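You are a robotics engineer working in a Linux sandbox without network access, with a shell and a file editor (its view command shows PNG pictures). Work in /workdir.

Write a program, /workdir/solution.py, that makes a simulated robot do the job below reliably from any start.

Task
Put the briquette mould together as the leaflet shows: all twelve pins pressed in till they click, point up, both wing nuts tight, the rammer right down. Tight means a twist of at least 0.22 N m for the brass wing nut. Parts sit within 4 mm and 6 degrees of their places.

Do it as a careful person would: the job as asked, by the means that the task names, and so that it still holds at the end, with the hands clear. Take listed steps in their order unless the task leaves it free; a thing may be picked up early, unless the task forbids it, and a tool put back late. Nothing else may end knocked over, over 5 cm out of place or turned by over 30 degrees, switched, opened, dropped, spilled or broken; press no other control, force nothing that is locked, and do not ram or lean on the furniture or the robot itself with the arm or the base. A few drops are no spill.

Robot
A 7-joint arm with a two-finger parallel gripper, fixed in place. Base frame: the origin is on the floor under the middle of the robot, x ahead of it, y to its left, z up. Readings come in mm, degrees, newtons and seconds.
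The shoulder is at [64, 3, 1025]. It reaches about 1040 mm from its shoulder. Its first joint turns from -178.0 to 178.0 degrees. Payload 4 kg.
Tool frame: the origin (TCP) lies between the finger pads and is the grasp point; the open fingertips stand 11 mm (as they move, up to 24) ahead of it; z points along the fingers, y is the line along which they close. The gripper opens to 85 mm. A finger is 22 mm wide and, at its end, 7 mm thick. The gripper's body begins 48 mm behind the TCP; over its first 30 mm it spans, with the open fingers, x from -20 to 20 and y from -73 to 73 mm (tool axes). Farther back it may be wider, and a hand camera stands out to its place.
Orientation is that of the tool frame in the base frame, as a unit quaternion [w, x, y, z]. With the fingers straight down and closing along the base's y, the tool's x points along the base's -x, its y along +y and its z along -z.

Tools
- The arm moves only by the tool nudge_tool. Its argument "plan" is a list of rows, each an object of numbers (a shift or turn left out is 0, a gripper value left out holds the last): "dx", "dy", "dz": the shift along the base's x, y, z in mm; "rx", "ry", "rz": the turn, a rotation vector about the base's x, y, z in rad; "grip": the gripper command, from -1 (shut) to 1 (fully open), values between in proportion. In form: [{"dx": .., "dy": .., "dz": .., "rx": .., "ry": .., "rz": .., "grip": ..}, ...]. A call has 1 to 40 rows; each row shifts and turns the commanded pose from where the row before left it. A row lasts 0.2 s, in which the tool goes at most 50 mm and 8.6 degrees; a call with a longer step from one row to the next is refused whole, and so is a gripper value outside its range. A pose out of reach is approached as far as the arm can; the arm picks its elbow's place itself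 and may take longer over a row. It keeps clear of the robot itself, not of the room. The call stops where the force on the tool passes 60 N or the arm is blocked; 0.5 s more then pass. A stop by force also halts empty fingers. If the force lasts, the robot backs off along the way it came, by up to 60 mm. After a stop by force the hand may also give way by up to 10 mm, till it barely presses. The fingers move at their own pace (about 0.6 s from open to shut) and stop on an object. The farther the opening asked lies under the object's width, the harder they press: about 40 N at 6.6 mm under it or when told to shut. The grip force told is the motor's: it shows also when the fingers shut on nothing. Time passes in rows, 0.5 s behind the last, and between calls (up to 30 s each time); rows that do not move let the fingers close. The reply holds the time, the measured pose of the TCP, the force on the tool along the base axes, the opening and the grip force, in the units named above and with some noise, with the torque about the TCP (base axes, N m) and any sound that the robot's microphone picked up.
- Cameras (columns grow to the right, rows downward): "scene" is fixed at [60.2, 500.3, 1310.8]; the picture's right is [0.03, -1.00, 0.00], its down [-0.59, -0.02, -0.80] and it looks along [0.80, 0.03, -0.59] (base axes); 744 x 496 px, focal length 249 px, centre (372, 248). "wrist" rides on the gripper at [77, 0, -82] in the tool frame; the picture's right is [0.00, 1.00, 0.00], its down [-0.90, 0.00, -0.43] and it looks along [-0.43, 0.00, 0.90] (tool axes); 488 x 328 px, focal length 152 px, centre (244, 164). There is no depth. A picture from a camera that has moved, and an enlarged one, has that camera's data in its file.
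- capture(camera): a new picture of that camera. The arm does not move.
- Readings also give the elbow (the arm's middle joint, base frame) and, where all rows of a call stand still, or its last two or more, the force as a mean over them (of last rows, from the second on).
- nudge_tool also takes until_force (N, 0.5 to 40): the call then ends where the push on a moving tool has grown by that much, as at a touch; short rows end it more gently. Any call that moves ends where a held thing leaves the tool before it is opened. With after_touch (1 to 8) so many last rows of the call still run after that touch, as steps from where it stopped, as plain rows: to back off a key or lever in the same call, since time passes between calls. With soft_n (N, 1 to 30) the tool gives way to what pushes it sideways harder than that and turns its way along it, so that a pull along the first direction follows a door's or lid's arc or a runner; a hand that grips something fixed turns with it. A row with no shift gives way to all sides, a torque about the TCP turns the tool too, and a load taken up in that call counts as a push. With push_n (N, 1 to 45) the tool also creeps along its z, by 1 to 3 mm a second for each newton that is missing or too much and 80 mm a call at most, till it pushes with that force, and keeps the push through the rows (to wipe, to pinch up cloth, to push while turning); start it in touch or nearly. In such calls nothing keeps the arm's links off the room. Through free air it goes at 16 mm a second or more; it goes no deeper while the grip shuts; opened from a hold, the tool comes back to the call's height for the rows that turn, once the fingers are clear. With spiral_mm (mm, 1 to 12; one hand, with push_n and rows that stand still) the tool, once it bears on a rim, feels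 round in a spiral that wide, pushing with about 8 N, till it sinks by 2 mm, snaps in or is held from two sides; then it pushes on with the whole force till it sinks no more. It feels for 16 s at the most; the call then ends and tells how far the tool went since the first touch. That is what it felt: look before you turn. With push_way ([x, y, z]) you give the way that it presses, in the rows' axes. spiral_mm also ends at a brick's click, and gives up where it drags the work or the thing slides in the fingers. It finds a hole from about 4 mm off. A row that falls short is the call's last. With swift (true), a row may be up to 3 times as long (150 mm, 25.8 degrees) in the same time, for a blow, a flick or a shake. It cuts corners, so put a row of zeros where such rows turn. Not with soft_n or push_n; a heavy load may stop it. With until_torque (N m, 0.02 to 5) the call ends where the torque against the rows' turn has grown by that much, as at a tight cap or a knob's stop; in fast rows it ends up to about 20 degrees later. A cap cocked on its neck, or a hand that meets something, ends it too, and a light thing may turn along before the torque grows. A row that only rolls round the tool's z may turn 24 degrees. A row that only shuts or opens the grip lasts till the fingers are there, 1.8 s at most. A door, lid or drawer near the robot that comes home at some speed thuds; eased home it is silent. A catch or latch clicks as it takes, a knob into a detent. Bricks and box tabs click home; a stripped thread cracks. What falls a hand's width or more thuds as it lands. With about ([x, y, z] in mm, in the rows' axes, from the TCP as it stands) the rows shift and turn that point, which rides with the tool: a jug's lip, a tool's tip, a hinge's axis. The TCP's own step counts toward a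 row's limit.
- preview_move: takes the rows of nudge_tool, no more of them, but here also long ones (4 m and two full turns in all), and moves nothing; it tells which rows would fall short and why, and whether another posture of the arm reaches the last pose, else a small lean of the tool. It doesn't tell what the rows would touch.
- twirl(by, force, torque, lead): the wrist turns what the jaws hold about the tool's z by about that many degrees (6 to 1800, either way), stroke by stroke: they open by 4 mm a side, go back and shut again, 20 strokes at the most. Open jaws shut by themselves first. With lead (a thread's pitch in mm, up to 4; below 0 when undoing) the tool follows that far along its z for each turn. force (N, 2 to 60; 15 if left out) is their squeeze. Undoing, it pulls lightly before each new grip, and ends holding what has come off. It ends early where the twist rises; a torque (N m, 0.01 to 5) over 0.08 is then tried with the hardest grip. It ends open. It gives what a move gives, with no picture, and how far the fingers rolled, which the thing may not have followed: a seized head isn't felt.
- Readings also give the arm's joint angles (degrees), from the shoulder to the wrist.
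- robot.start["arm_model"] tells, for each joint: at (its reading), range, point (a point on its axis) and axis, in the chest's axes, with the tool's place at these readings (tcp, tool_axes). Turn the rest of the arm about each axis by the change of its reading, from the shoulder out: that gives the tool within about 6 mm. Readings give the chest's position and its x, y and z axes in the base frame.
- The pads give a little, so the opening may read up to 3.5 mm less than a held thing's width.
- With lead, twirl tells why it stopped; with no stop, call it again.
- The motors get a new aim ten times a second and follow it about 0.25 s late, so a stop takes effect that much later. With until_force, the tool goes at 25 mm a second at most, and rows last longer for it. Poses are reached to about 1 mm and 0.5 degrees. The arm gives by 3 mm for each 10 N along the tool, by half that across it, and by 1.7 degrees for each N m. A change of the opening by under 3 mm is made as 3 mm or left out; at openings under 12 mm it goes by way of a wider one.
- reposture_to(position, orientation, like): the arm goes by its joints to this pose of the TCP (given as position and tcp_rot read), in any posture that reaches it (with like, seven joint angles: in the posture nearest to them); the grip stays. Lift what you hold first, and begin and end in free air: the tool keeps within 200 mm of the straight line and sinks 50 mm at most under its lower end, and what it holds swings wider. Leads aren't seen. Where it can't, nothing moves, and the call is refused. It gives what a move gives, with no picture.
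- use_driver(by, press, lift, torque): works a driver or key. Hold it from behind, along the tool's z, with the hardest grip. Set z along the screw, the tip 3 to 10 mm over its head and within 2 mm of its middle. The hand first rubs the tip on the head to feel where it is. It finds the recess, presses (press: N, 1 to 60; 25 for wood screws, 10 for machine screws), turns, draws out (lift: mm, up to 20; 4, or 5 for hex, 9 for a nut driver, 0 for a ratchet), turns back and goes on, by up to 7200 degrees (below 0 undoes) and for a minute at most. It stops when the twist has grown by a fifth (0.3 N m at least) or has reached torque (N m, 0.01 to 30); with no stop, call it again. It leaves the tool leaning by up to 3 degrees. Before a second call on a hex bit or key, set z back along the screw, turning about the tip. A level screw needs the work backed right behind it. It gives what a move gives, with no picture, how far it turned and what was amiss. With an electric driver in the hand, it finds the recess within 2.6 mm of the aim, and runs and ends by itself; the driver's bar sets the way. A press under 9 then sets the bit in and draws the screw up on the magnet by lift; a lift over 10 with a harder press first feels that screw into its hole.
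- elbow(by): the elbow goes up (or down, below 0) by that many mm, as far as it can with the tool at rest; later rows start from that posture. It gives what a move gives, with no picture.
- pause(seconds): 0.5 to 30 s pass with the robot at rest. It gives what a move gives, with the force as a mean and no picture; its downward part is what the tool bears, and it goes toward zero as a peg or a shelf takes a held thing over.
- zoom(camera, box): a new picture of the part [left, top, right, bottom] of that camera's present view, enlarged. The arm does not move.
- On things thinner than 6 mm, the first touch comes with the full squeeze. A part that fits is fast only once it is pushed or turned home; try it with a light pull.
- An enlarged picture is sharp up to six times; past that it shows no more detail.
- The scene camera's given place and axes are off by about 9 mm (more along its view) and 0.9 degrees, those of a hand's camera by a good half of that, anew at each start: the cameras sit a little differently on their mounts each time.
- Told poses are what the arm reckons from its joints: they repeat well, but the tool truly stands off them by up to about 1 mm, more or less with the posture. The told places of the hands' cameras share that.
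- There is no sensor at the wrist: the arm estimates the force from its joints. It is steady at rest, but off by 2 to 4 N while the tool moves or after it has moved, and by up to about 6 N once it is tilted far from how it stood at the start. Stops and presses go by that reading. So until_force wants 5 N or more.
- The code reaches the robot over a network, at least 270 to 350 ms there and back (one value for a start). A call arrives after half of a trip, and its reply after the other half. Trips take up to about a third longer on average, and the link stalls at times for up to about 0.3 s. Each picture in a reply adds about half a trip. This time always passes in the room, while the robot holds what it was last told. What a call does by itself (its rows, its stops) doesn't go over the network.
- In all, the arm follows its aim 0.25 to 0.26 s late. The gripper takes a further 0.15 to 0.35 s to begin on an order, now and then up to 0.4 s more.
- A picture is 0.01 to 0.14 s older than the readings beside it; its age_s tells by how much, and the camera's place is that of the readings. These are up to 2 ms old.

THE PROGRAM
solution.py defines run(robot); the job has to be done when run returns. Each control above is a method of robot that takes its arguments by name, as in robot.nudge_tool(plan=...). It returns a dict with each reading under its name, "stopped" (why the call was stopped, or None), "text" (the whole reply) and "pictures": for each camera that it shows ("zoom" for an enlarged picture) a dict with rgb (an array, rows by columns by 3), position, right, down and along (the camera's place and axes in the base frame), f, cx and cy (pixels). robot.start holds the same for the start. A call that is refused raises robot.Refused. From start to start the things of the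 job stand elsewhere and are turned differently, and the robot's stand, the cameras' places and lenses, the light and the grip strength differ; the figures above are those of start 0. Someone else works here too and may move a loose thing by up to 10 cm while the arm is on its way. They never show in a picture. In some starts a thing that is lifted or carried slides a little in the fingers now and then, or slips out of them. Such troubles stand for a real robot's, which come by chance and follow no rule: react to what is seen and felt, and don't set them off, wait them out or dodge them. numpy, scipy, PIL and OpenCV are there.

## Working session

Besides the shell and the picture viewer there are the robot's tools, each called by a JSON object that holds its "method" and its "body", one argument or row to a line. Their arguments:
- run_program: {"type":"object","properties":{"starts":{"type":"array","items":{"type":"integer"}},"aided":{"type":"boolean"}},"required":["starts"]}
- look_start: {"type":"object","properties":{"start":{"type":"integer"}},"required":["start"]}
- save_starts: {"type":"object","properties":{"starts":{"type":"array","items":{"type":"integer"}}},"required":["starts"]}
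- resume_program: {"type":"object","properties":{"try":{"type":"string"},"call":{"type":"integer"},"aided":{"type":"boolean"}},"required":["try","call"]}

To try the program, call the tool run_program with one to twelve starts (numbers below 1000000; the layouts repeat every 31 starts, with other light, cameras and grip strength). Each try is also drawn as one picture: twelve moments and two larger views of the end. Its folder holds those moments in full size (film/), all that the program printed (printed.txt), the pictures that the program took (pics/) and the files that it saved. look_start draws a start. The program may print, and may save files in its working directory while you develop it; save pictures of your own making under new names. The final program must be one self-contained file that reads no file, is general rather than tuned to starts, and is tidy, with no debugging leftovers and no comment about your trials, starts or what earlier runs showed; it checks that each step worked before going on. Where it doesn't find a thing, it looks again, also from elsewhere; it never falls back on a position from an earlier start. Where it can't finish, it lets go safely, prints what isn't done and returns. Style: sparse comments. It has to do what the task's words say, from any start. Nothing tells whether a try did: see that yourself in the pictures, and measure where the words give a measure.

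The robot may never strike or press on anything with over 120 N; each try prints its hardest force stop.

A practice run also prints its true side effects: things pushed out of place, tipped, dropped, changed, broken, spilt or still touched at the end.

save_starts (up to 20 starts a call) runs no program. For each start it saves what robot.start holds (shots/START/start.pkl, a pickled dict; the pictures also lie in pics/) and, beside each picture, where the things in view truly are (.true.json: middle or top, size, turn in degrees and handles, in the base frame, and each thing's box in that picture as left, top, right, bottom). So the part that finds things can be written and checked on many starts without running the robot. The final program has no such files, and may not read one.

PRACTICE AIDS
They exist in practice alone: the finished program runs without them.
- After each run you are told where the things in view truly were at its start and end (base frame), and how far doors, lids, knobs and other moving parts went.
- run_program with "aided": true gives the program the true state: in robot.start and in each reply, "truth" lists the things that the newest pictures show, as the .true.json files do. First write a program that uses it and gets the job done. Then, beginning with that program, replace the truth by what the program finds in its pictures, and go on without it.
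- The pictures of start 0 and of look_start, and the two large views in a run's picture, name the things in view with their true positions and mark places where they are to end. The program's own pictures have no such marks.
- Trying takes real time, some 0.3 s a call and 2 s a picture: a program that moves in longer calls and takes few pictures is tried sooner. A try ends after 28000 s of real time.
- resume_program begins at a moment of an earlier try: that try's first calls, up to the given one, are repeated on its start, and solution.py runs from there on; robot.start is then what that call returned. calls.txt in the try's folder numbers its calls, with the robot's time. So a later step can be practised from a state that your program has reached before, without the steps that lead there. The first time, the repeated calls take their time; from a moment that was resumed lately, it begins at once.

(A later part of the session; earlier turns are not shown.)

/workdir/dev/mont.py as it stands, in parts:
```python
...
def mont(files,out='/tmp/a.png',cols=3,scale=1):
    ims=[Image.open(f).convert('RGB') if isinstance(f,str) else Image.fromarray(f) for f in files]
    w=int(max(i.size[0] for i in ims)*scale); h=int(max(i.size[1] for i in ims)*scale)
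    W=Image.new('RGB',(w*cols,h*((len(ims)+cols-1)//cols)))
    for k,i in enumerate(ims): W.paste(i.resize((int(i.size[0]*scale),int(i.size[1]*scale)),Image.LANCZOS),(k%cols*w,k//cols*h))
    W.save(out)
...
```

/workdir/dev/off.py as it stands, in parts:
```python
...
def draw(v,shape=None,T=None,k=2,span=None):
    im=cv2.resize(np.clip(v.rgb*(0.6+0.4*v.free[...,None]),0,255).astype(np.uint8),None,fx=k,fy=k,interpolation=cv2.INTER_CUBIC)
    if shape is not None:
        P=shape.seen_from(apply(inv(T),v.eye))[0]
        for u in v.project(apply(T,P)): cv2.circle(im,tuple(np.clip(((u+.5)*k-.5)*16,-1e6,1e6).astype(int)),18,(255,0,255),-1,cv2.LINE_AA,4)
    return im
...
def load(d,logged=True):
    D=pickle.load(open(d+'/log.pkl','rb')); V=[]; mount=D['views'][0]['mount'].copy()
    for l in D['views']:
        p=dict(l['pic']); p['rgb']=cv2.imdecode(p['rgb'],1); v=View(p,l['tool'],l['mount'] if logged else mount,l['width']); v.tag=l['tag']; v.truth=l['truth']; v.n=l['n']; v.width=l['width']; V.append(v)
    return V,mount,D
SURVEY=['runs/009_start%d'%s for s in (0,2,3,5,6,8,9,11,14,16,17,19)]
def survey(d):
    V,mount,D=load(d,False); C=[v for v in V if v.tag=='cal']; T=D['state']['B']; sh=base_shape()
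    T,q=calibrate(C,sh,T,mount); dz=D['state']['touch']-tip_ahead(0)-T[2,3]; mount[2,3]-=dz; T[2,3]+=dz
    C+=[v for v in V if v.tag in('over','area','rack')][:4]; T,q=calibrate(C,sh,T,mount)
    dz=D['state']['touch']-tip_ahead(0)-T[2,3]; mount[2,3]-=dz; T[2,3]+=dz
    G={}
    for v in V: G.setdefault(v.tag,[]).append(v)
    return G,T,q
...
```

```bash
cd /workdir && cat src/e_arm.py src/f_bench.py
```

```text
# ---------------------------------------------------------------- the arm

WRIST_BACK, WRIST_REACH = 309.7, 722.0


class Arm:
    """Moves the tool between poses and takes pictures. aim is the pose last commanded."""

    def __init__(self, robot):
        self.robot, self.reply = robot, robot.start
        self.shoulder = np.array(robot.start["chest position"]) + [60.0, 0.0, 0.0]
        self.aim = self.pose
        self.wide = robot.start["pictures"]["wrist"]
        self.told_mount = inv(self.pose) @ View(self.wide).told
        self.mount = self.told_mount.copy()
        self.heard = ""

    @property
    def pose(self):
        T = shift(*self.reply["position"])
        T[:3, :3] = Rotation.from_quat(np.roll(self.reply["tcp_rot"], -1)).as_matrix()
        return T

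    @property
    def width(self):
        return self.reply["gripper_width"]

    def azimuth(self, p):
        return heading(np.asarray(p)[:2] - self.shoulder[:2])

    def stretch(self, T):
        """How far the wrist would be beyond its reach."""
        return norm(apply(T, [0, 0, -WRIST_BACK]) - self.shoulder) - WRIST_REACH

    def within_reach(self, T):
        wrist = apply(T, [0, 0, -WRIST_BACK]) - self.shoulder
        over = norm(wrist[:2]) - np.sqrt(max((WRIST_REACH + 6) ** 2 - wrist[2] ** 2, 0))
        return shift(*(-max(over, 0) * wrist[:2] / norm(wrist[:2]))) @ T

    def roll_of(self, T):
        """The tool's yaw, unwrapped the way that the last joint can turn."""
        az = self.azimuth(T[:3, 3])
        return az + wrap(heading(T[:, 1]) + 90 - az)

    def path(self, A, B, step, angle):
        ya, yb = self.roll_of(A), self.roll_of(B)
        level = turn(z=-ya) @ A
        lean = between(level, turn(z=-yb) @ B)[3:]
        way = B[:3, 3] - A[:3, 3]
        n = int(max(norm(way) / step, (abs(yb - ya) + norm(lean)) / angle)) + 1
        out = []
        for s in np.arange(1, n + 1) / n:
            T = turn(z=ya + s * (yb - ya)) @ turn(*(s * lean)) @ level
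            T[:3, 3] = A[:3, 3] + s * way
            out.append(self.within_reach(T) if norm(way) > 25 else T)
        return out

    def run(self, poses, width=None, **stops):
        """Sends the poses as rows. True if the tool was stopped on the way."""
        self.heard = ""
        for k in range(0, len(poses), 40):
            chunk, start = poses[k:k + 40], self.aim
            steps = [between(a, b) for a, b in zip([start] + chunk, chunk)]
            rows = [dict(zip(("dx", "dy", "dz", "rx", "ry", "rz"), np.r_[d[:3], np.radians(d[3:])].tolist())) for d in steps]
            if width is not None:
                rows[0]["grip"] = float(np.clip(width / 42.5 - 1, -1, 1))
            self.reply = self.robot.nudge_tool(plan=rows, **stops)
            self.heard += str(self.reply.get("heard") or "")
            self.aim = chunk[-1]
            if self.reply["stopped"] or "out of reach" in self.reply["text"]:
                self.aim = self.stopped_at([start] + chunk) if stops else self.pose
                return True
        return False

    def stopped_at(self, poses):
        """The place on the commanded way that is nearest to where the tool stands."""
        here = self.pose
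        fine = [moved(a, s * between(a, b)) for a, b in zip(poses, poses[1:]) for s in np.linspace(0, 1, 11)]
        return min(fine, key=lambda T: norm(between(T, here)))

    def move(self, *goals, width=None, step=45.0, angle=7.5, still=0, **stops):
        poses, at = [], self.aim
        for goal in goals:
            poses += poses[-1:] + self.path(at, goal, step, angle)
            at = poses[-1]
        return self.run(poses + poses[-1:] * still, width, **stops)

    def settle(self):
        """In free air the tool stands where it was sent; takes that up again after a contact."""
        error = between(self.aim, self.pose)
        if norm(error[:3]) > 2.5 or norm(error[3:]) > 1.5:
            self.aim = self.pose

    def rise(self, by, width=None, step=30.0):
        self.move(shift(z=by) @ self.aim, width=width, step=step, still=1)
        self.settle()

    def grip(self, width):
        self.run([self.aim] * 2, width)
        return self.width

    def touch(self, depth, force=7.0, step=4.0):
        """Goes down by depth at most. True if it met something."""
        return self.move(shift(z=-depth) @ self.aim, step=step, until_force=force)

    def reposture(self, T):
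        az = self.azimuth(T[:3, 3])
        q = np.roll(Rotation.from_matrix(T[:3, :3]).as_quat(), 1)
        self.reply = self.robot.reposture_to(position=T[:3, 3].tolist(), orientation=q.tolist(),
                                             like=[az, 20, 0, 80, 0, 80, self.roll_of(T) - az])
        self.aim = T

    def look(self, target=None, radius=None):
        """A wrist picture, enlarged so that it just holds a ball of that radius about the target."""
        if target is None:
            pic = self.robot.capture(camera="wrist")["pictures"]["wrist"]
        else:
            wide = View(self.wide, self.pose, self.mount)
            size = np.array(wide.free.shape[::-1], float)
            uv = wide.project(np.asarray(target) + radius * (wide.pose[:3, :2] @ polar(1.0, np.arange(0, 360, 30))[:, :2].T).T)
            half = size / 2 * np.clip((np.ptp(uv, axis=0) / size).max(), 1 / 6, 1)
            mid = np.clip((uv.min(0) + uv.max(0)) / 2, half, size - half)
            pic = self.robot.zoom(camera="wrist", box=np.r_[mid - half, mid + half].round().astype(int).tolist())["pictures"]["zoom"]
        tool = View(pic).told @ inv(self.told_mount)
        tool[:3, 3] = self.reply["position"]
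        return View(pic, tool, self.mount, self.width)

    def viewpoint(self, target, floor, side=0.0, lean=0.0):
        """A pose for looking at the target with the fingertips at the height floor.

        side turns the view away from the robot's direction, lean slants it outward."""
        yaw = self.azimuth(target) + side
        for extra in np.arange(0, 60, 4.0):
            for tilt in np.arange(max(lean + extra - 10, 0), lean + extra + 27, 4.0):
                T = down([0, 0, 0], yaw, tilt)
                T[2, 3] = floor + 24
                eye = (T @ self.mount)[:3, 3]
                T[:2, 3] = target[:2] - eye[:2] - polar((eye[2] - target[2]) * np.tan(np.radians(lean + extra)), yaw)[:2]
                if self.stretch(T) < 0:
                    return T
        return self.within_reach(T)


# ---------------------------------------------------------------- the job

class Bench:
    """What is known of the table, and the moves that every step uses. things: name -> pose."""

    def __init__(self, robot):
        self.robot, self.arm = robot, Arm(robot)
        self.things = {}
        self.seated, self.fitted = [], set()
        self.held, self.held_width, self.lost_at = None, 0.0, {}

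    @property
    def base(self):
        return self.things["base"]

    def level(self, above_base=0.0):
        return self.base[2, 3] + above_base

    def on_base(self, x, y, z=0.0):
        return apply(self.base, [x, y, z])

    def bulk(self, name, T=None):
        return [apply(self.things[name] if T is None else T, P) for P in BULK[name.split()[0]]]

    def relief(self, without=None, extra=()):
        pieces = [P for name in self.things if name != without for P in self.bulk(name)]
        pieces += [self.bulk("pin", self.base @ shift(*HOLES[k] - PIN_DEPTH * UP))[0] for k in self.seated]
        return Relief(self.base[:3, 3], self.level(-BASE_THICK - BOARD_THICK), pieces + list(extra))

    def travel(self, goal, width=None):
        """Takes the empty hand up, over everything on the table, and down to the goal."""
        arm = self.arm
        z = self.level(STUD_TOP + 42)
        way = [shift(z=z - T[2, 3]) @ T for T in (arm.aim, goal) if T[2, 3] < z - 1]
        if arm.move(*way, goal, width=width, still=2):
            arm.rise(30)
            raise Trouble("the hand was stopped on its way")
        arm.settle()

    def view(self, target, radius, side=0.0, lean=0.0, above=STUD_TOP + 25, width=None):
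        self.travel(self.arm.viewpoint(target, self.level(above), side, lean), width)
        return self.arm.look(target, radius)

    def low_way(self, goal, vias, relief, points):
        """Poses from here by the vias to above the goal, at each place just high enough for those tool points."""
        arm = self.arm
        stops = np.array([arm.aim[:3, 3], *vias, goal[:3, 3]])
        along = np.r_[0, np.cumsum(gap(stops[1:], stops[:-1]) + 1e-3)]
        poses = [arm.aim] + arm.path(arm.aim, goal, 8 * max(norm(stops[-1] - stops[0]), 1) / max(along[-1], 8), 3.0)
        s = np.linspace(0, along[-1], len(poses))
        places = np.c_[np.interp(s, along, stops[:, 0]), np.interp(s, along, stops[:, 1]), np.zeros(len(s))]
        poses = [shift(*(p - T[:3, 3])) @ T for p, T in zip(places, poses)]
        need = np.array([16 - relief.above(apply(T, points), True) for T in poses])
        z = (need - 1.5 * np.maximum(abs(s[:, None] - s) - 12, 0)).max(1)
        z[0], z[-1] = max(z[0], stops[0, 2]), max(z[-1], stops[-1, 2])
        z = np.minimum(np.maximum.accumulate(z), np.maximum.accumulate(z[::-1])[::-1])
        return [shift(z=h) @ T for h, T in zip(z, poses)], z.mean() + 0.05 * along[-1]

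    def carry(self, goal, routes=((),)):
        """Takes the held part to that pose of it, by the lowest route. Raises Dropped if it gets lost."""
        arm, (name, held) = self.arm, self.held
        goal = goal @ inv(held)
        points = np.concatenate([finger_points(arm.width), body_points(arm.width), *self.bulk(name, held)])
        relief = self.relief()
        way = min((self.low_way(goal, vias, relief, points) for vias in routes), key=lambda w: w[1])[0]
        rows = arm.path(arm.aim, way[0], 25, 7) + [way[0]]
        for T, after in zip(way[1:], way[2:]):
            d = between(rows[-1], after)
            if norm(d[:3]) > 30 or norm(d[3:]) > 7:
                rows += arm.path(rows[-1], arm.within_reach(T), 40, 8)
        rows += arm.path(rows[-1], arm.within_reach(way[-1]), 40, 8)
        stopped = arm.run(rows + rows[-1:] + arm.path(rows[-1], goal, 25, 7) + [goal] * 2)
        self.check_hold()
        if stopped:
            raise Trouble(f"the {name} met something on its way")
        arm.settle()

    def check_hold(self):
        arm = self.arm
        if "left the tool" in (arm.reply["stopped"] or "") or arm.width < min(self.held_width - 4, 0.6 * self.held_width):
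            name, held = self.held
            self.held = None
            self.lost_at[name.split()[0]] = (arm.pose @ held)[:3, 3]
            note('DROP', name, arm.pose[:3, 3], arm.reply['stopped'], truth(name.split()[0], arm.pose[:3, 3], 200))  # dev
            raise Dropped(f"the {name} slipped from the fingers")

    def can_reach(self, tool, rise=0.0):
        arm = self.arm
        return (max(arm.stretch(tool), arm.stretch(shift(z=rise) @ tool)) < 0 and tool[2, 0] > -0.2 and tilt_of(tool) < 68
                and abs(arm.roll_of(tool) - arm.azimuth(tool[:3, 3])) < 150)

    def choose(self, name, grasps, goals, rise=(30, 30), own=(), room=1.0):
        """The cheapest grasp with which the hand can take the part and set it at one of the goals, and that goal."""
        arm, relief, best = self.arm, self.relief(name), (None, None, np.inf)
        start = self.relief(name, own) if len(own) else relief

        def strain(tool):
            return 0.02 * tilt_of(tool) + 0.004 * abs(arm.roll_of(tool) - arm.azimuth(tool[:3, 3]))
        for g in sorted(grasps, key=lambda g: g.cost + strain(g.tool)):
            if g.cost + strain(g.tool) > best[2]:
                break
            if not self.can_reach(g.tool, rise[0]) or min(start.clearance(g.tool, g.width, g.opening),
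                                                          start.clearance(g.tool @ shift(z=-15), g.opening)) < 0.3:
                continue
            relative = inv(self.things[name]) @ g.tool
            for goal in goals:
                tool = goal @ relative
                cost = g.cost + strain(g.tool) + strain(tool)
                if cost < best[2] and self.can_reach(tool, rise[1]) and relief.clearance(tool, g.width, g.width + 8) > room:
                    best = g, goal, cost
        return best

    def free_spot(self, name, radius):
        """The place on the board nearest to the robot with that much room around it, and room for the hand before it."""
        relief, board = self.relief(name), self.things["board"]
        spots = apply(board, box(np.arange(-440, 441, 10), np.arange(-170 + max(radius + 8, 62), 120, 10), (0,)))
        disc = np.concatenate([polar(r, np.arange(0, 360, 10)) for r in np.arange(radius, 0, -12)])
        flat = abs(relief.height(spots[:, None] + disc) - board[2, 3]).max(1) < 1
        toward = self.arm.shoulder - spots
        toward *= [1, 1, 0] / norm(toward[:, :2], axis=1)[:, None]
        before = spots[:, None, None] + np.arange(0, 161, 20)[:, None, None] * toward[:, None, None] + polar(35, np.arange(0, 360, 30))
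        flat &= relief.height(before, True).max((1, 2)) < board[2, 3] + 30
        if not flat.any():
            raise Trouble("no free place on the board")
        return min(spots[flat], key=lambda p: gap(p, self.arm.shoulder))

    def take(self, name, grasp):
        """Shuts the fingers on the part and lifts it a little. False if they did not get it."""
        arm, before = self.arm, grasp.tool @ shift(z=-35)
        self.travel(before, grasp.opening)
        near = shift(*-between(arm.aim, arm.pose)[:3]) @ grasp.tool
        arm.move(near, step=5, still=1, until_force=12)
        off = between(grasp.tool, arm.pose)
        width = arm.grip(0) if norm(off[:3]) < 3 else -9
        note('take', name, off, 'tilt', tilt_of(grasp.tool), 'width', grasp.width, width, arm.reply['force'], truth(name.split()[0], self.things[name][:3, 3]))  # dev
        if not max(grasp.width - 5, 0.5) < width < grasp.width + 4:
            arm.grip(grasp.opening)
            arm.move(before)
            arm.settle()
            return False
        self.held, self.held_width = (name, inv(arm.pose) @ self.things.pop(name)), width
        arm.move(shift(z=14) @ arm.aim, step=8, still=1)
        self.check_hold()
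        arm.settle()
        return True

    def lower(self, goal, force=8.0, beyond=6.0):
        """Lowers the held part onto that pose till it bears. Returns how far above it the part stopped."""
        arm, tool = self.arm, goal @ inv(self.held[1])
        error = between(arm.aim, arm.pose)
        tool = shift(-error[0], -error[1]) @ tool
        arm.move(shift(z=arm.aim[2, 3] - tool[2, 3] - 2) @ tool, step=10, angle=3)
        arm.move(shift(z=-beyond) @ tool, step=5, until_force=force)
        self.check_hold()
        return arm.pose[2, 3] - tool[2, 3]

    def release(self, by=9.0, back=35.0):
        """Opens the fingers a little and draws them back along themselves."""
        arm, (name, held) = self.arm, self.held
        self.things[name], self.held = arm.pose @ held, None
        arm.grip(max(arm.width + by, 14))
        arm.move(arm.aim @ shift(z=-back), step=15, still=1)
        arm.settle()

    def set_down(self, goal):
        self.carry(shift(z=22) @ goal)
        left = self.lower(goal, 6.0, 3.0)
        note('set', self.held[0], left, self.arm.width, truth(self.held[0].split()[0], goal[:3, 3]))  # dev
        self.release()

    # ---- the base

    def base_in(self, view, centre, half, step, heights):
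        """Likely poses of the base, best first."""
        found = sorted((f for dz in heights for f in search(view, base_shape(), centre + dz * UP, half, step)), key=lambda f: -f[1])
        return [T for k, (T, score) in enumerate(found)
                if score > 0.45 and all(gap(T[:3, 3], other[:3, 3]) > 90 for other, _ in found[:k])]

    def find_base(self):
        arm = self.arm
        ahead = np.array([550.0, 0.0, arm.shoulder[2] - 260])
        places = [T[:3, 3] for T in self.base_in(View(self.robot.start["pictures"]["scene"]), ahead, 800, 4.0, (-30, 0, 30))[:3]]
        places += [np.r_[arm.shoulder[:2], ahead[2]] + polar(600, a) for a in (0, 30, 60, -30, -60, 90, -90)]
        for k, place in enumerate(places):
            T = arm.viewpoint(place, ahead[2] + 175, 0, -10)
            if k == 0:
                arm.reposture(T)
            arm.move(T, width=0, still=2)
            view = arm.look()
            for guess in self.base_in(view, np.r_[place[:2], ahead[2]], 300, 2.5, range(-45, 46, 15))[:2]:
                T, share = fit([view], base_shape(), guess, (30, 30, 30, 1, 1, 30), (10, 6, 4, 3))
                note('wrist', pp(T), share)  # dev
                if share > 0.7:
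                    self.things["base"] = stand(T[:3, 3], arm.azimuth(T[:3, 3]) - 90 + wrap(yaw_of(T) - arm.azimuth(T[:3, 3]) + 90, 180))
                    return
        raise Trouble("the base was not found")

    def calibrate(self):
        """Finds the wrist camera's true mount from views of the base, and its height by a touch."""
        arm, views = self.arm, []
        for height, aside in ((185, [(55, -50, 125), (55, 50, 40), (55, -50, -40), (55, 50, -125)]),
                              (100, [(0, 0, -120), (0, 0, 120), (0, 0, 0)])):
            centre = self.on_base(0, 0)
            for x, y, side in aside:
                T = down(centre + height * UP, arm.azimuth(centre) + side) @ shift(-x, -y)
                arm.move(arm.within_reach(T), angle=8.3, still=2)
                views.append(arm.look(centre, 105))
            arm.mount[:] = arm.told_mount
            self.things["base"], share = calibrate(views, base_shape(), self.base, arm.mount)
            note('cal', pp(self.base), share, between(arm.told_mount, arm.mount))  # dev
            if share < 0.45:
                raise Trouble("the views of the base do not agree")
        arm.move(down(self.on_base(0, 0, 60), arm.roll_of(arm.aim)))
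        if not arm.touch(65):
            raise Trouble("the base was not felt")
        error = arm.pose[2, 3] - tip_ahead(0) - self.level()
        arm.mount[2, 3] -= error
        self.things["base"] = stand(self.base[:3, 3] + error * UP, yaw_of(self.base))
        note('touch', error, pp(self.base))  # dev
        arm.rise(120, width=30, step=45)

    def see_base(self, view=None):
        """Follows the base, which is loose, in a picture from where the hand is. False if it is not seen there."""
        view = view or self.arm.look(self.on_base(0, 0), 105)
        T, share = fit([view], base_shape(self.seated, "barrel" in self.fitted), self.base, (30, 30, 0.05, 0.02, 0.02, 30))
        note('base', between(self.base, T)[[0, 1, 5]], share)  # dev
        if share > 0.5:
            self.things["base"] = stand(np.r_[T[:2, 3], self.level()], yaw_of(T))
        return share > 0.5
```

```bash
cd /workdir && cat dev/old_job.py dev/wrap.py dev/build.sh dev/p1.py dev/off.py dev/calls.py
```

```text
# ---------------------------------------------------------------- the job

class Job:
    def __init__(self, robot):
        self.robot, self.arm = robot, Arm(robot)
        self.base = None
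        self.seated, self.barrel_on = [], False

    def level(self, above_base=0.0):
        return self.base[2, 3] + above_base

    def on_base(self, x, y, z=0.0):
        return apply(self.base, [x, y, z])

    def travel(self, goal, hanging=24.0, width=None, **how):
        """Up, over everything on the table, and down to the goal. hanging: what reaches below the TCP."""
        arm = self.arm
        z = self.level(STUD_TOP + 18 + hanging)
        ends = [shift(z=max(z - T[2, 3], 0)) @ T for T in (arm.aim, goal)]
        way = [T for T, end in zip(ends, (arm.aim, goal)) if T[2, 3] > end[2, 3] + 1]
        stopped = arm.move(*way, goal, width=width, still=2, **how)
        arm.settle()
        return stopped

    def view(self, target, radius, side=0.0, lean=0.0, above=STUD_TOP + 25, width=None):
        self.travel(self.arm.viewpoint(target, self.level(above), side, lean), width=width)
        return self.arm.look(target, radius)

    # ---- the base

    def base_in(self, view, centre, half, step, heights):
        """Likely poses of the base, best first."""
        found = sorted((f for dz in heights for f in search(view, base_shape(), centre + dz * UP, half, step)), key=lambda f: -f[1])
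        return [T for k, (T, score) in enumerate(found)
                if score > 0.45 and all(gap(T[:3, 3], other[:3, 3]) > 90 for other, _ in found[:k])]

    def find_base(self):
        arm = self.arm
        ahead = np.array([550.0, 0.0, arm.shoulder[2] - 260])
        places = [T[:3, 3] for T in self.base_in(View(self.robot.start["pictures"]["scene"]), ahead, 800, 4.0, (-30, 0, 30))[:3]]
        places += [np.r_[arm.shoulder[:2], ahead[2]] + polar(600, a) for a in (0, 30, 60, -30, -60, 90, -90)]
        for k, place in enumerate(places):
            T = arm.viewpoint(place, ahead[2] + 175, 0, -10)
            if k == 0:
                arm.reposture(T)
            arm.move(T, width=0, still=2)
            view = arm.look()
            for guess in self.base_in(view, np.r_[place[:2], ahead[2]], 300, 2.5, range(-45, 46, 15))[:2]:
                T, share = fit([view], base_shape(), guess, (30, 30, 30, 1, 1, 30), (10, 6, 4, 3))
                note('wrist', pp(T), share)  # dev
                if share > 0.7:
                    self.base = stand(T[:3, 3], arm.azimuth(T[:3, 3]) - 90 + wrap(yaw_of(T) - arm.azimuth(T[:3, 3]) + 90, 180))
                    return
        raise Trouble("the base was not found")

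    def calibrate(self):
        """Finds the wrist camera's true mount from views of the base, and its height by a touch."""
        arm, views = self.arm, []
        for height, aside in ((185, [(55, -50, 125), (55, 50, 40), (55, -50, -40), (55, 50, -125)]),
                              (100, [(0, 0, -120), (0, 0, 120), (0, 0, 0)])):
            centre = self.on_base(0, 0)
            for x, y, side in aside:
                T = down(centre + height * UP, arm.azimuth(centre) + side) @ shift(-x, -y)
                arm.move(arm.within_reach(T), angle=8.3, still=2)
                views.append(arm.look(centre, 105))
            arm.mount[:] = arm.told_mount
            self.base, share = calibrate(views, base_shape(), self.base, arm.mount)
            note('cal', pp(self.base), share, between(arm.told_mount, arm.mount))  # dev
            if share < 0.45:
                raise Trouble("the views of the base do not agree")
        arm.move(down(self.on_base(0, 0, 60), arm.roll_of(arm.aim)))
        if not arm.touch(65):
            raise Trouble("the base was not felt")
        error = arm.pose[2, 3] - tip_ahead(0) - self.level()
        arm.mount[2, 3] -= error
        self.base = stand(self.base[:3, 3] + error * UP, yaw_of(self.base))
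        note('touch', error, pp(self.base))  # dev
        arm.rise(120, width=30, step=45)

    def see_base(self, view=None):
        """Follows the base, which is loose, in a picture from where the hand is. False if it is not seen there."""
        view = view or self.arm.look(self.on_base(0, 0), 105)
        T, share = fit([view], base_shape(self.seated, self.barrel_on), self.base, (30, 30, 0.05, 0.02, 0.02, 30))
        note('base', between(self.base, T)[[0, 1, 5]], share)  # dev
        if share > 0.5:
            self.base = stand(np.r_[T[:2, 3], self.level()], yaw_of(T))
        return share > 0.5

    # ---- the pins

    def find_pins(self):
        tips = self.level(PIN_LENGTH - BASE_THICK)
        for x, y in ((-230, 0), (230, 0), (-200, 130), (200, 130), (0, 160)):
            place = np.r_[self.on_base(x, y)[:2], tips]
            rack, score = find_rack(self.view(place, 125, 0, -12, STUD_TOP + 55), place, 170)
            note('rack', pp(rack), score, np.mean([t[0] for t in truth('pin')], 0))  # dev
            if score > 0.68:
                return list(apply(rack, RACK))
        raise Trouble("the pins were not found")

    def pin_grasp(self, tip, yaw, tilt, offset):
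        """The tool's pose that holds the standing pin, offset along the pads from their middle."""
        return down(tip - PIN_GRIP * UP, yaw, tilt) @ shift(-offset, 0, -tip_ahead(12))

    def hole_yaw(self, k):
        """The fingers close along the ring of holes; the pin sits in them toward its middle."""
        inward = heading(self.on_base(0, 0) - apply(self.base, HOLES[k]))
        facing = abs(wrap(inward - self.arm.azimuth(self.on_base(0, 0)))) < 90
        return (inward, 4.0) if facing else (inward + 180, -4.0)

    def take_pin(self, tip, yaw, offset):
        """Returns the pin's pose in the tool (origin at its foot), or None if none was got there."""
        arm, az = self.arm, self.arm.azimuth(tip)
        for tilt, yaw in [(0, yaw), (6, az), (10, az), (14, az), (20, az)]:
            if arm.stretch(shift(z=PIN_LENGTH + 15) @ self.pin_grasp(tip, yaw, tilt, offset)) < 0:
                break
        self.travel(shift(z=PIN_GRIP + 32) @ self.pin_grasp(tip, yaw, tilt, offset), width=28)
        T, share = fit([arm.look(tip - 15 * UP, 25)], pin_shape(), stand(tip), (9, 9, 0.05, 0.5, 0.5, 0.01), (3, 2, 1, 0.7))
        note('pin', T[:3, 3] - tip, lean_of(T), share, 'tilt', tilt, truth('pin', tip, 9))  # dev
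        if share < 0.3:
            return None
        tip = T[:3, 3]
        arm.move(self.pin_grasp(tip, yaw, tilt, offset), step=25, still=1)
        width = arm.grip(0)
        note('grip', width, between(arm.aim, arm.pose), arm.reply['force'])  # dev
        if not 8 < width < 14:
            arm.grip(28)
            arm.rise(PIN_GRIP + 30)
            return None
        H = inv(arm.pose) @ stand(tip - PIN_LENGTH * UP)
        held = shift(H[0, 3], 0, H[2, 3]) @ turn(y=heading(-H[[2, 0], 2])) @ turn(x=180)
        arm.move(shift(z=PIN_LENGTH + 15) @ arm.aim, step=30)
        return held

    def set_pin(self, k, held):
        arm, yaw = self.arm, self.hole_yaw(k)[0]

        def over(height, aside=(0, 0)):
            return stand(apply(self.base, HOLES[k]) + np.r_[aside, height], yaw) @ inv(held)
        hanging = over(0)[2, 3] - self.level()
        if self.travel(over(28), hanging):
            note('STOP', arm.reply['stopped'], arm.width)  # dev
            return False
        note('over', k, arm.width, between(arm.aim, arm.pose))  # dev
        self.see_base()
        note('   truth', truth('pin', arm.aim[:3, 3], 9), arm.pose[2, 3] - hanging + 42.5)  # dev
        for aside in [(0, 0)] + list(polar(2.0, np.arange(0, 360, 60))[:, :2]):
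            error = between(arm.aim, arm.pose)[:2]
            arm.move(over(20, aside - error), step=10)
            stopped = arm.move(over(-PIN_DEPTH - 22, aside - error), step=5, until_force=22)
            note('press', k, stopped, arm.heard, arm.pose[:3, 3] - over(-PIN_DEPTH)[:3, 3], arm.aim[2, 3] - arm.pose[2, 3], arm.reply['force'], arm.reply['stopped'])  # dev
            if arm.heard:
                arm.grip(16.5)
                arm.rise(PIN_GRIP + 30)
                return True
            arm.move(over(25), step=20, still=2)
        return False

    def press_pins(self):
        arm = self.arm
        stock = sorted(self.find_pins(), key=lambda p: gap(p, arm.shoulder))
        middle = self.on_base(0, 0)
        order = [0, 1, 2, 3] + sorted(range(4, 12), key=lambda k: -gap(apply(self.base, HOLES[k]), arm.shoulder))
        for k in order:
            held = self.take_pin(stock.pop(0), *self.hole_yaw(k))
            if held is None or not self.set_pin(k, held):
                raise Trouble("pin")
            self.seated.append(k)


# ---- dev only
import pickle,traceback
np.set_printoptions(precision=1,suppress=True,linewidth=200)
LOG=[];TXT=[];STATE={}
def note(*a): TXT.append('[%d %.0f] '%(Spy.n,Spy.t)+' '.join(str(np.round(x,2)) if isinstance(x,(float,np.ndarray)) else str(x) for x in a))
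class Spy:
    n=0;t=0;truth=None;calls=[]
    def __init__(s,rb): s.rb=rb; s.start=rb.start; s.Refused=rb.Refused; Spy.truth=rb.start.get('truth')
    def __getattr__(s,name):
        def f(**kw):
            r=getattr(s.rb,name)(**kw); Spy.n+=1; Spy.t=r.get('time_s',Spy.t); Spy.truth=r.get('truth',Spy.truth)
            Spy.calls.append((Spy.n,name,kw,{k:v for k,v in r.items() if k!='pictures'})); return r
        return f
_vi=View.__init__
_look=Arm.look
def look(s,*a,**k):
    keep={}
    def vi(v,pic,*b,**c): keep['pic']=pic; _vi(v,pic,*b,**c)
    View.__init__=vi; v=_look(s,*a,**k); View.__init__=_vi
    import sys; fr=sys._getframe(1); tag=STATE.pop('tag',None) or fr.f_code.co_name+'/'+fr.f_back.f_code.co_name
    p=dict(keep['pic']); p['rgb']=cv2.imencode('.png',p['rgb'])[1]
    LOG.append(dict(n=Spy.n,tag=tag,pic=p,tool=v.tool,width=s.width,mount=s.mount.copy(),truth=Spy.truth)); STATE['mount']=s.mount
    return v
Arm.look=look
def pp(T): return '%s y%.1f l%.1f'%(T[:3,3].round(1),yaw_of(T),lean_of(T))
def truth(name,near=None,r=60): return [(t['centre'],t['yaw'],t['tilt']) for t in Spy.truth or [] if name in t['name'] and (near is None or gap(t['centre'],near)<r)]
def guarded(body,robot):
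    try: body(Spy(robot))
    except Exception: note(traceback.format_exc()); print(traceback.format_exc()[-600:])
    finally:
        pickle.dump(dict(views=LOG,calls=Spy.calls,state=STATE),open('log.pkl','wb')); open('notes.txt','w').write('\n'.join(TXT)+'\n')
# build.sh [dev script]: sources + dev wrapper + script -> solution.py ; no argument: the final program
cd /workdir
if [ -z "$1" ]; then cat src/[a-z]_*.py | grep -v '# dev$' > solution.py; else cat src/[a-y]_*.py dev/wrap.py $1 > solution.py; fi
python -m py_compile solution.py && wc -l solution.py
def body(robot):
    j=Job(robot); j.find_base(); j.calibrate(); j.press_pins()
    for side in (-50,50): j.view(j.on_base(0,0,69),60,side,-20)
def run(robot): guarded(body,robot)
# offline helpers: loads the sources, turns old logs into Views
import sys,glob,pickle,numpy as np,cv2
sys.path.insert(0,'/workdir/dev')
from mont import mont
np.set_printoptions(precision=2,suppress=True,linewidth=200)
for _f in sorted(glob.glob('/workdir/src/[a-y]_*.py')): exec(compile(open(_f).read(),_f,'exec'))
M0=shift(77,0,-82); M0[:3,:3]=Rotation.from_matrix([[0,-0.9028,-0.430],[1,0,0],[0,-0.430,0.9028]]).as_matrix()
def oldviews(f):
    L=pickle.load(open(f,'rb')); mount=M0.copy(); out=[]
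    for l in L:
        v=View(l['pic']); tool=v.told@inv(M0); b=tool[:3,3]-l['r']['position']; out.append((l,tool,b))
    b=np.mean([o[2] for o in out],0); V=[]
    for l,tool,_ in out:
        tool[:3,3]-=b; v=View(l['pic'],tool,mount,l['r']['gripper_width']); v.tag=l['tag']; v.truth=l['z'].get('truth'); V.append(v)
    return V,mount
def draw(v,shape=None,T=None,k=2,span=None):
    im=cv2.resize(np.clip(v.rgb*(0.6+0.4*v.free[...,None]),0,255).astype(np.uint8),None,fx=k,fy=k,interpolation=cv2.INTER_CUBIC)
    if shape is not None:
        P=shape.seen_from(apply(inv(T),v.eye))[0]
        for u in v.project(apply(T,P)): cv2.circle(im,tuple(np.clip(((u+.5)*k-.5)*16,-1e6,1e6).astype(int)),18,(255,0,255),-1,cv2.LINE_AA,4)
    return im
def ortho(v,T,half,ppm=4,grid=10):
    g=(np.arange(int(2*half*ppm))+.5)/ppm-half; U,W=np.meshgrid(g,-g)
    o=np.clip(v.sample(v.rgb,v.project(apply(T,np.stack([U,W,0*U],-1)))),0,255).astype(np.uint8).copy()
    for a in range(-int(half)//grid*grid,int(half)+1,grid):
        for b in range(-int(half)//grid*grid,int(half)+1,grid): cv2.circle(o,(int((a+half)*ppm),int((half-b)*ppm)),2 if a%(5*grid)==0 and b%(5*grid)==0 else 1,(255,0,255),-1)
    return o
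def tr(v,name): return [t for t in v.truth if name in t['name']]
def pp(T): return '%s yaw %.1f lean %.1f'%(T[:3,3].round(2),yaw_of(T),lean_of(T))
def load(d,logged=True):
    D=pickle.load(open(d+'/log.pkl','rb')); V=[]; mount=D['views'][0]['mount'].copy()
    for l in D['views']:
        p=dict(l['pic']); p['rgb']=cv2.imdecode(p['rgb'],1); v=View(p,l['tool'],l['mount'] if logged else mount,l['width']); v.tag=l['tag']; v.truth=l['truth']; v.n=l['n']; v.width=l['width']; V.append(v)
    return V,mount,D
SURVEY=['runs/009_start%d'%s for s in (0,2,3,5,6,8,9,11,14,16,17,19)]
def survey(d):
    V,mount,D=load(d,False); C=[v for v in V if v.tag=='cal']; T=D['state']['B']; sh=base_shape()
    T,q=calibrate(C,sh,T,mount); dz=D['state']['touch']-tip_ahead(0)-T[2,3]; mount[2,3]-=dz; T[2,3]+=dz
    C+=[v for v in V if v.tag in('over','area','rack')][:4]; T,q=calibrate(C,sh,T,mount)
    dz=D['state']['touch']-tip_ahead(0)-T[2,3]; mount[2,3]-=dz; T[2,3]+=dz
    G={}
    for v in V: G.setdefault(v.tag,[]).append(v)
    return G,T,q
def tpose(v,name,z=747):
    t=tr(v,name)[0]; return stand(t['centre'][:2]+[z],t['yaw'])
import pickle,sys,numpy as np
D=pickle.load(open(sys.argv[1]+'/log.pkl','rb')); a,b=int(sys.argv[2]),int(sys.argv[3]); name=sys.argv[4] if len(sys.argv)>4 else None; prev=None
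for n,nm,kw,r in D['calls']:
    T=[(tuple(int(x) for x in t['centre']),int(t['yaw']),t['tilt']) for t in r.get('truth',[]) if name and name in t['name']]
    if a<=n<=b:
        d=np.sum([[w.get(k,0) for k in('dx','dy','dz')] for w in kw['plan']],0).round(0) if 'plan' in kw else ''
        print(n,nm[:5],len(kw.get('plan',[])),d,{k:v for k,v in kw.items() if k not in('plan','camera','box')} or '',r.get('time_s',''),r.get('position',''),r.get('force',''),r.get('gripper_width',''),r.get('finger_force',''),r.get('heard',''),(r.get('stopped') or '')[8:55],[t for t in T if prev is None or t not in prev][:3] or '')
    prev=T
```

```bash
cd /workdir && ls runs start0 start0/pics; cat shots/0/pics/000_scene.true.json | python -c "
import json,sys
d=json.load(sys.stdin)
for t in (d if isinstance(d,list) else d.get('things',d)): print(t)
" | cut -c1-330 | grep -v 'pin' | head -20; nproc
```

```text
runs:
002_start0
003_start0
004_start0
005_start0
006_start0
007_start0
008_start1
008_start15
008_start16
008_start19
008_start4
008_start8
009_start0
009_start11
009_start14
009_start16
009_start17
009_start19
009_start2
009_start3
009_start5
009_start6
009_start8
009_start9
010_start0
010_start13
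010_start5
010_start7

start0:
pics

start0/pics:
000_scene.json
000_scene.png
000_wrist.json
000_wrist.png
{'name': 'briquette lifter', 'centre': [725.0, 237.0, 767.0], 'size': [118.0, 172.0, 40.0], 'yaw': -45.0, 'tilt': 0, 'foot_top_z': [747.0, 787.0], 'box': [432, 249, 480, 282]}
{'name': 'mould barrel', 'centre': [924.0, 195.0, 784.0], 'size': [186.0, 110.0, 75.0], 'yaw': -51.0, 'tilt': 0, 'foot_top_z': [747.0, 822.0], 'box': [439, 212, 474, 244]}
{'name': 'coal rammer', 'centre': [517.0, 704.0, 805.0], 'size': [100.0, 100.0, 116.0], 'yaw': -73.0, 'tilt': 0, 'foot_top_z': [747.0, 863.0], 'box': [287, 281, 324, 329]}
{'name': 'brass wing nut', 'centre': [751.0, 35.0, 746.0], 'size': [42.0, 17.0, 22.0], 'yaw': 120.0, 'tilt': 0, 'foot_top_z': [735.0, 757.0], 'box': [507, 260, 516, 268]}
2
```

```bash
cd /workdir && cat dev/mont.py && cat > /tmp/t1.py <<'E'
exec(open('/workdir/dev/off.py').read())
G,B,q=survey(SURVEY[0])
print({k:len(v) for k,v in G.items()})
ims=[draw(G[k][0],k=1) for k in ('over','rack','rammer','area','lifter','barrel')]
mont(ims,3)
E
python /tmp/t1.py
```

```text
import sys
from PIL import Image
def mont(files,out='/tmp/a.png',cols=3,scale=1):
    ims=[Image.open(f).convert('RGB') if isinstance(f,str) else Image.fromarray(f) for f in files]
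    w=int(max(i.size[0] for i in ims)*scale); h=int(max(i.size[1] for i in ims)*scale)
    W=Image.new('RGB',(w*cols,h*((len(ims)+cols-1)//cols)))
    for k,i in enumerate(ims): W.paste(i.resize((int(i.size[0]*scale),int(i.size[1]*scale)),Image.LANCZOS),(k%cols*w,k//cols*h))
    W.save(out)
if __name__=="__main__":
    mont(sys.argv[3:],cols=int(sys.argv[1]),scale=float(sys.argv[2]))
{'over': 1, 'cal': 6, 'rack': 1, 'rammer': 2, 'area': 3, 'lifter': 2, 'barrel': 2, 'nut': 3}Traceback (most recent call last):
    format = EXTENSION[ext]
             ~~~~~~~~~^^^^^
KeyError: ''

The above exception was the direct cause of the following exception:

Traceback (most recent call last):
  File "/tmp/t1.py", line 5, in <module>
    mont(ims,3)
    ~~~~^^^^^^^
  File "/workdir/dev/mont.py", line 8, in mont
    W.save(out)
    ~~~~~~^^^^^
ValueError: unknown file extension: 
```

```bash
cd /workdir && sed -i 's/mont(ims,3)/mont(ims)/' /tmp/t1.py && python /tmp/t1.py
```

```text
{'over': 1, 'cal': 6, 'rack': 1, 'rammer': 2, 'area': 3, 'lifter': 2, 'barrel': 2, 'nut': 3}
```

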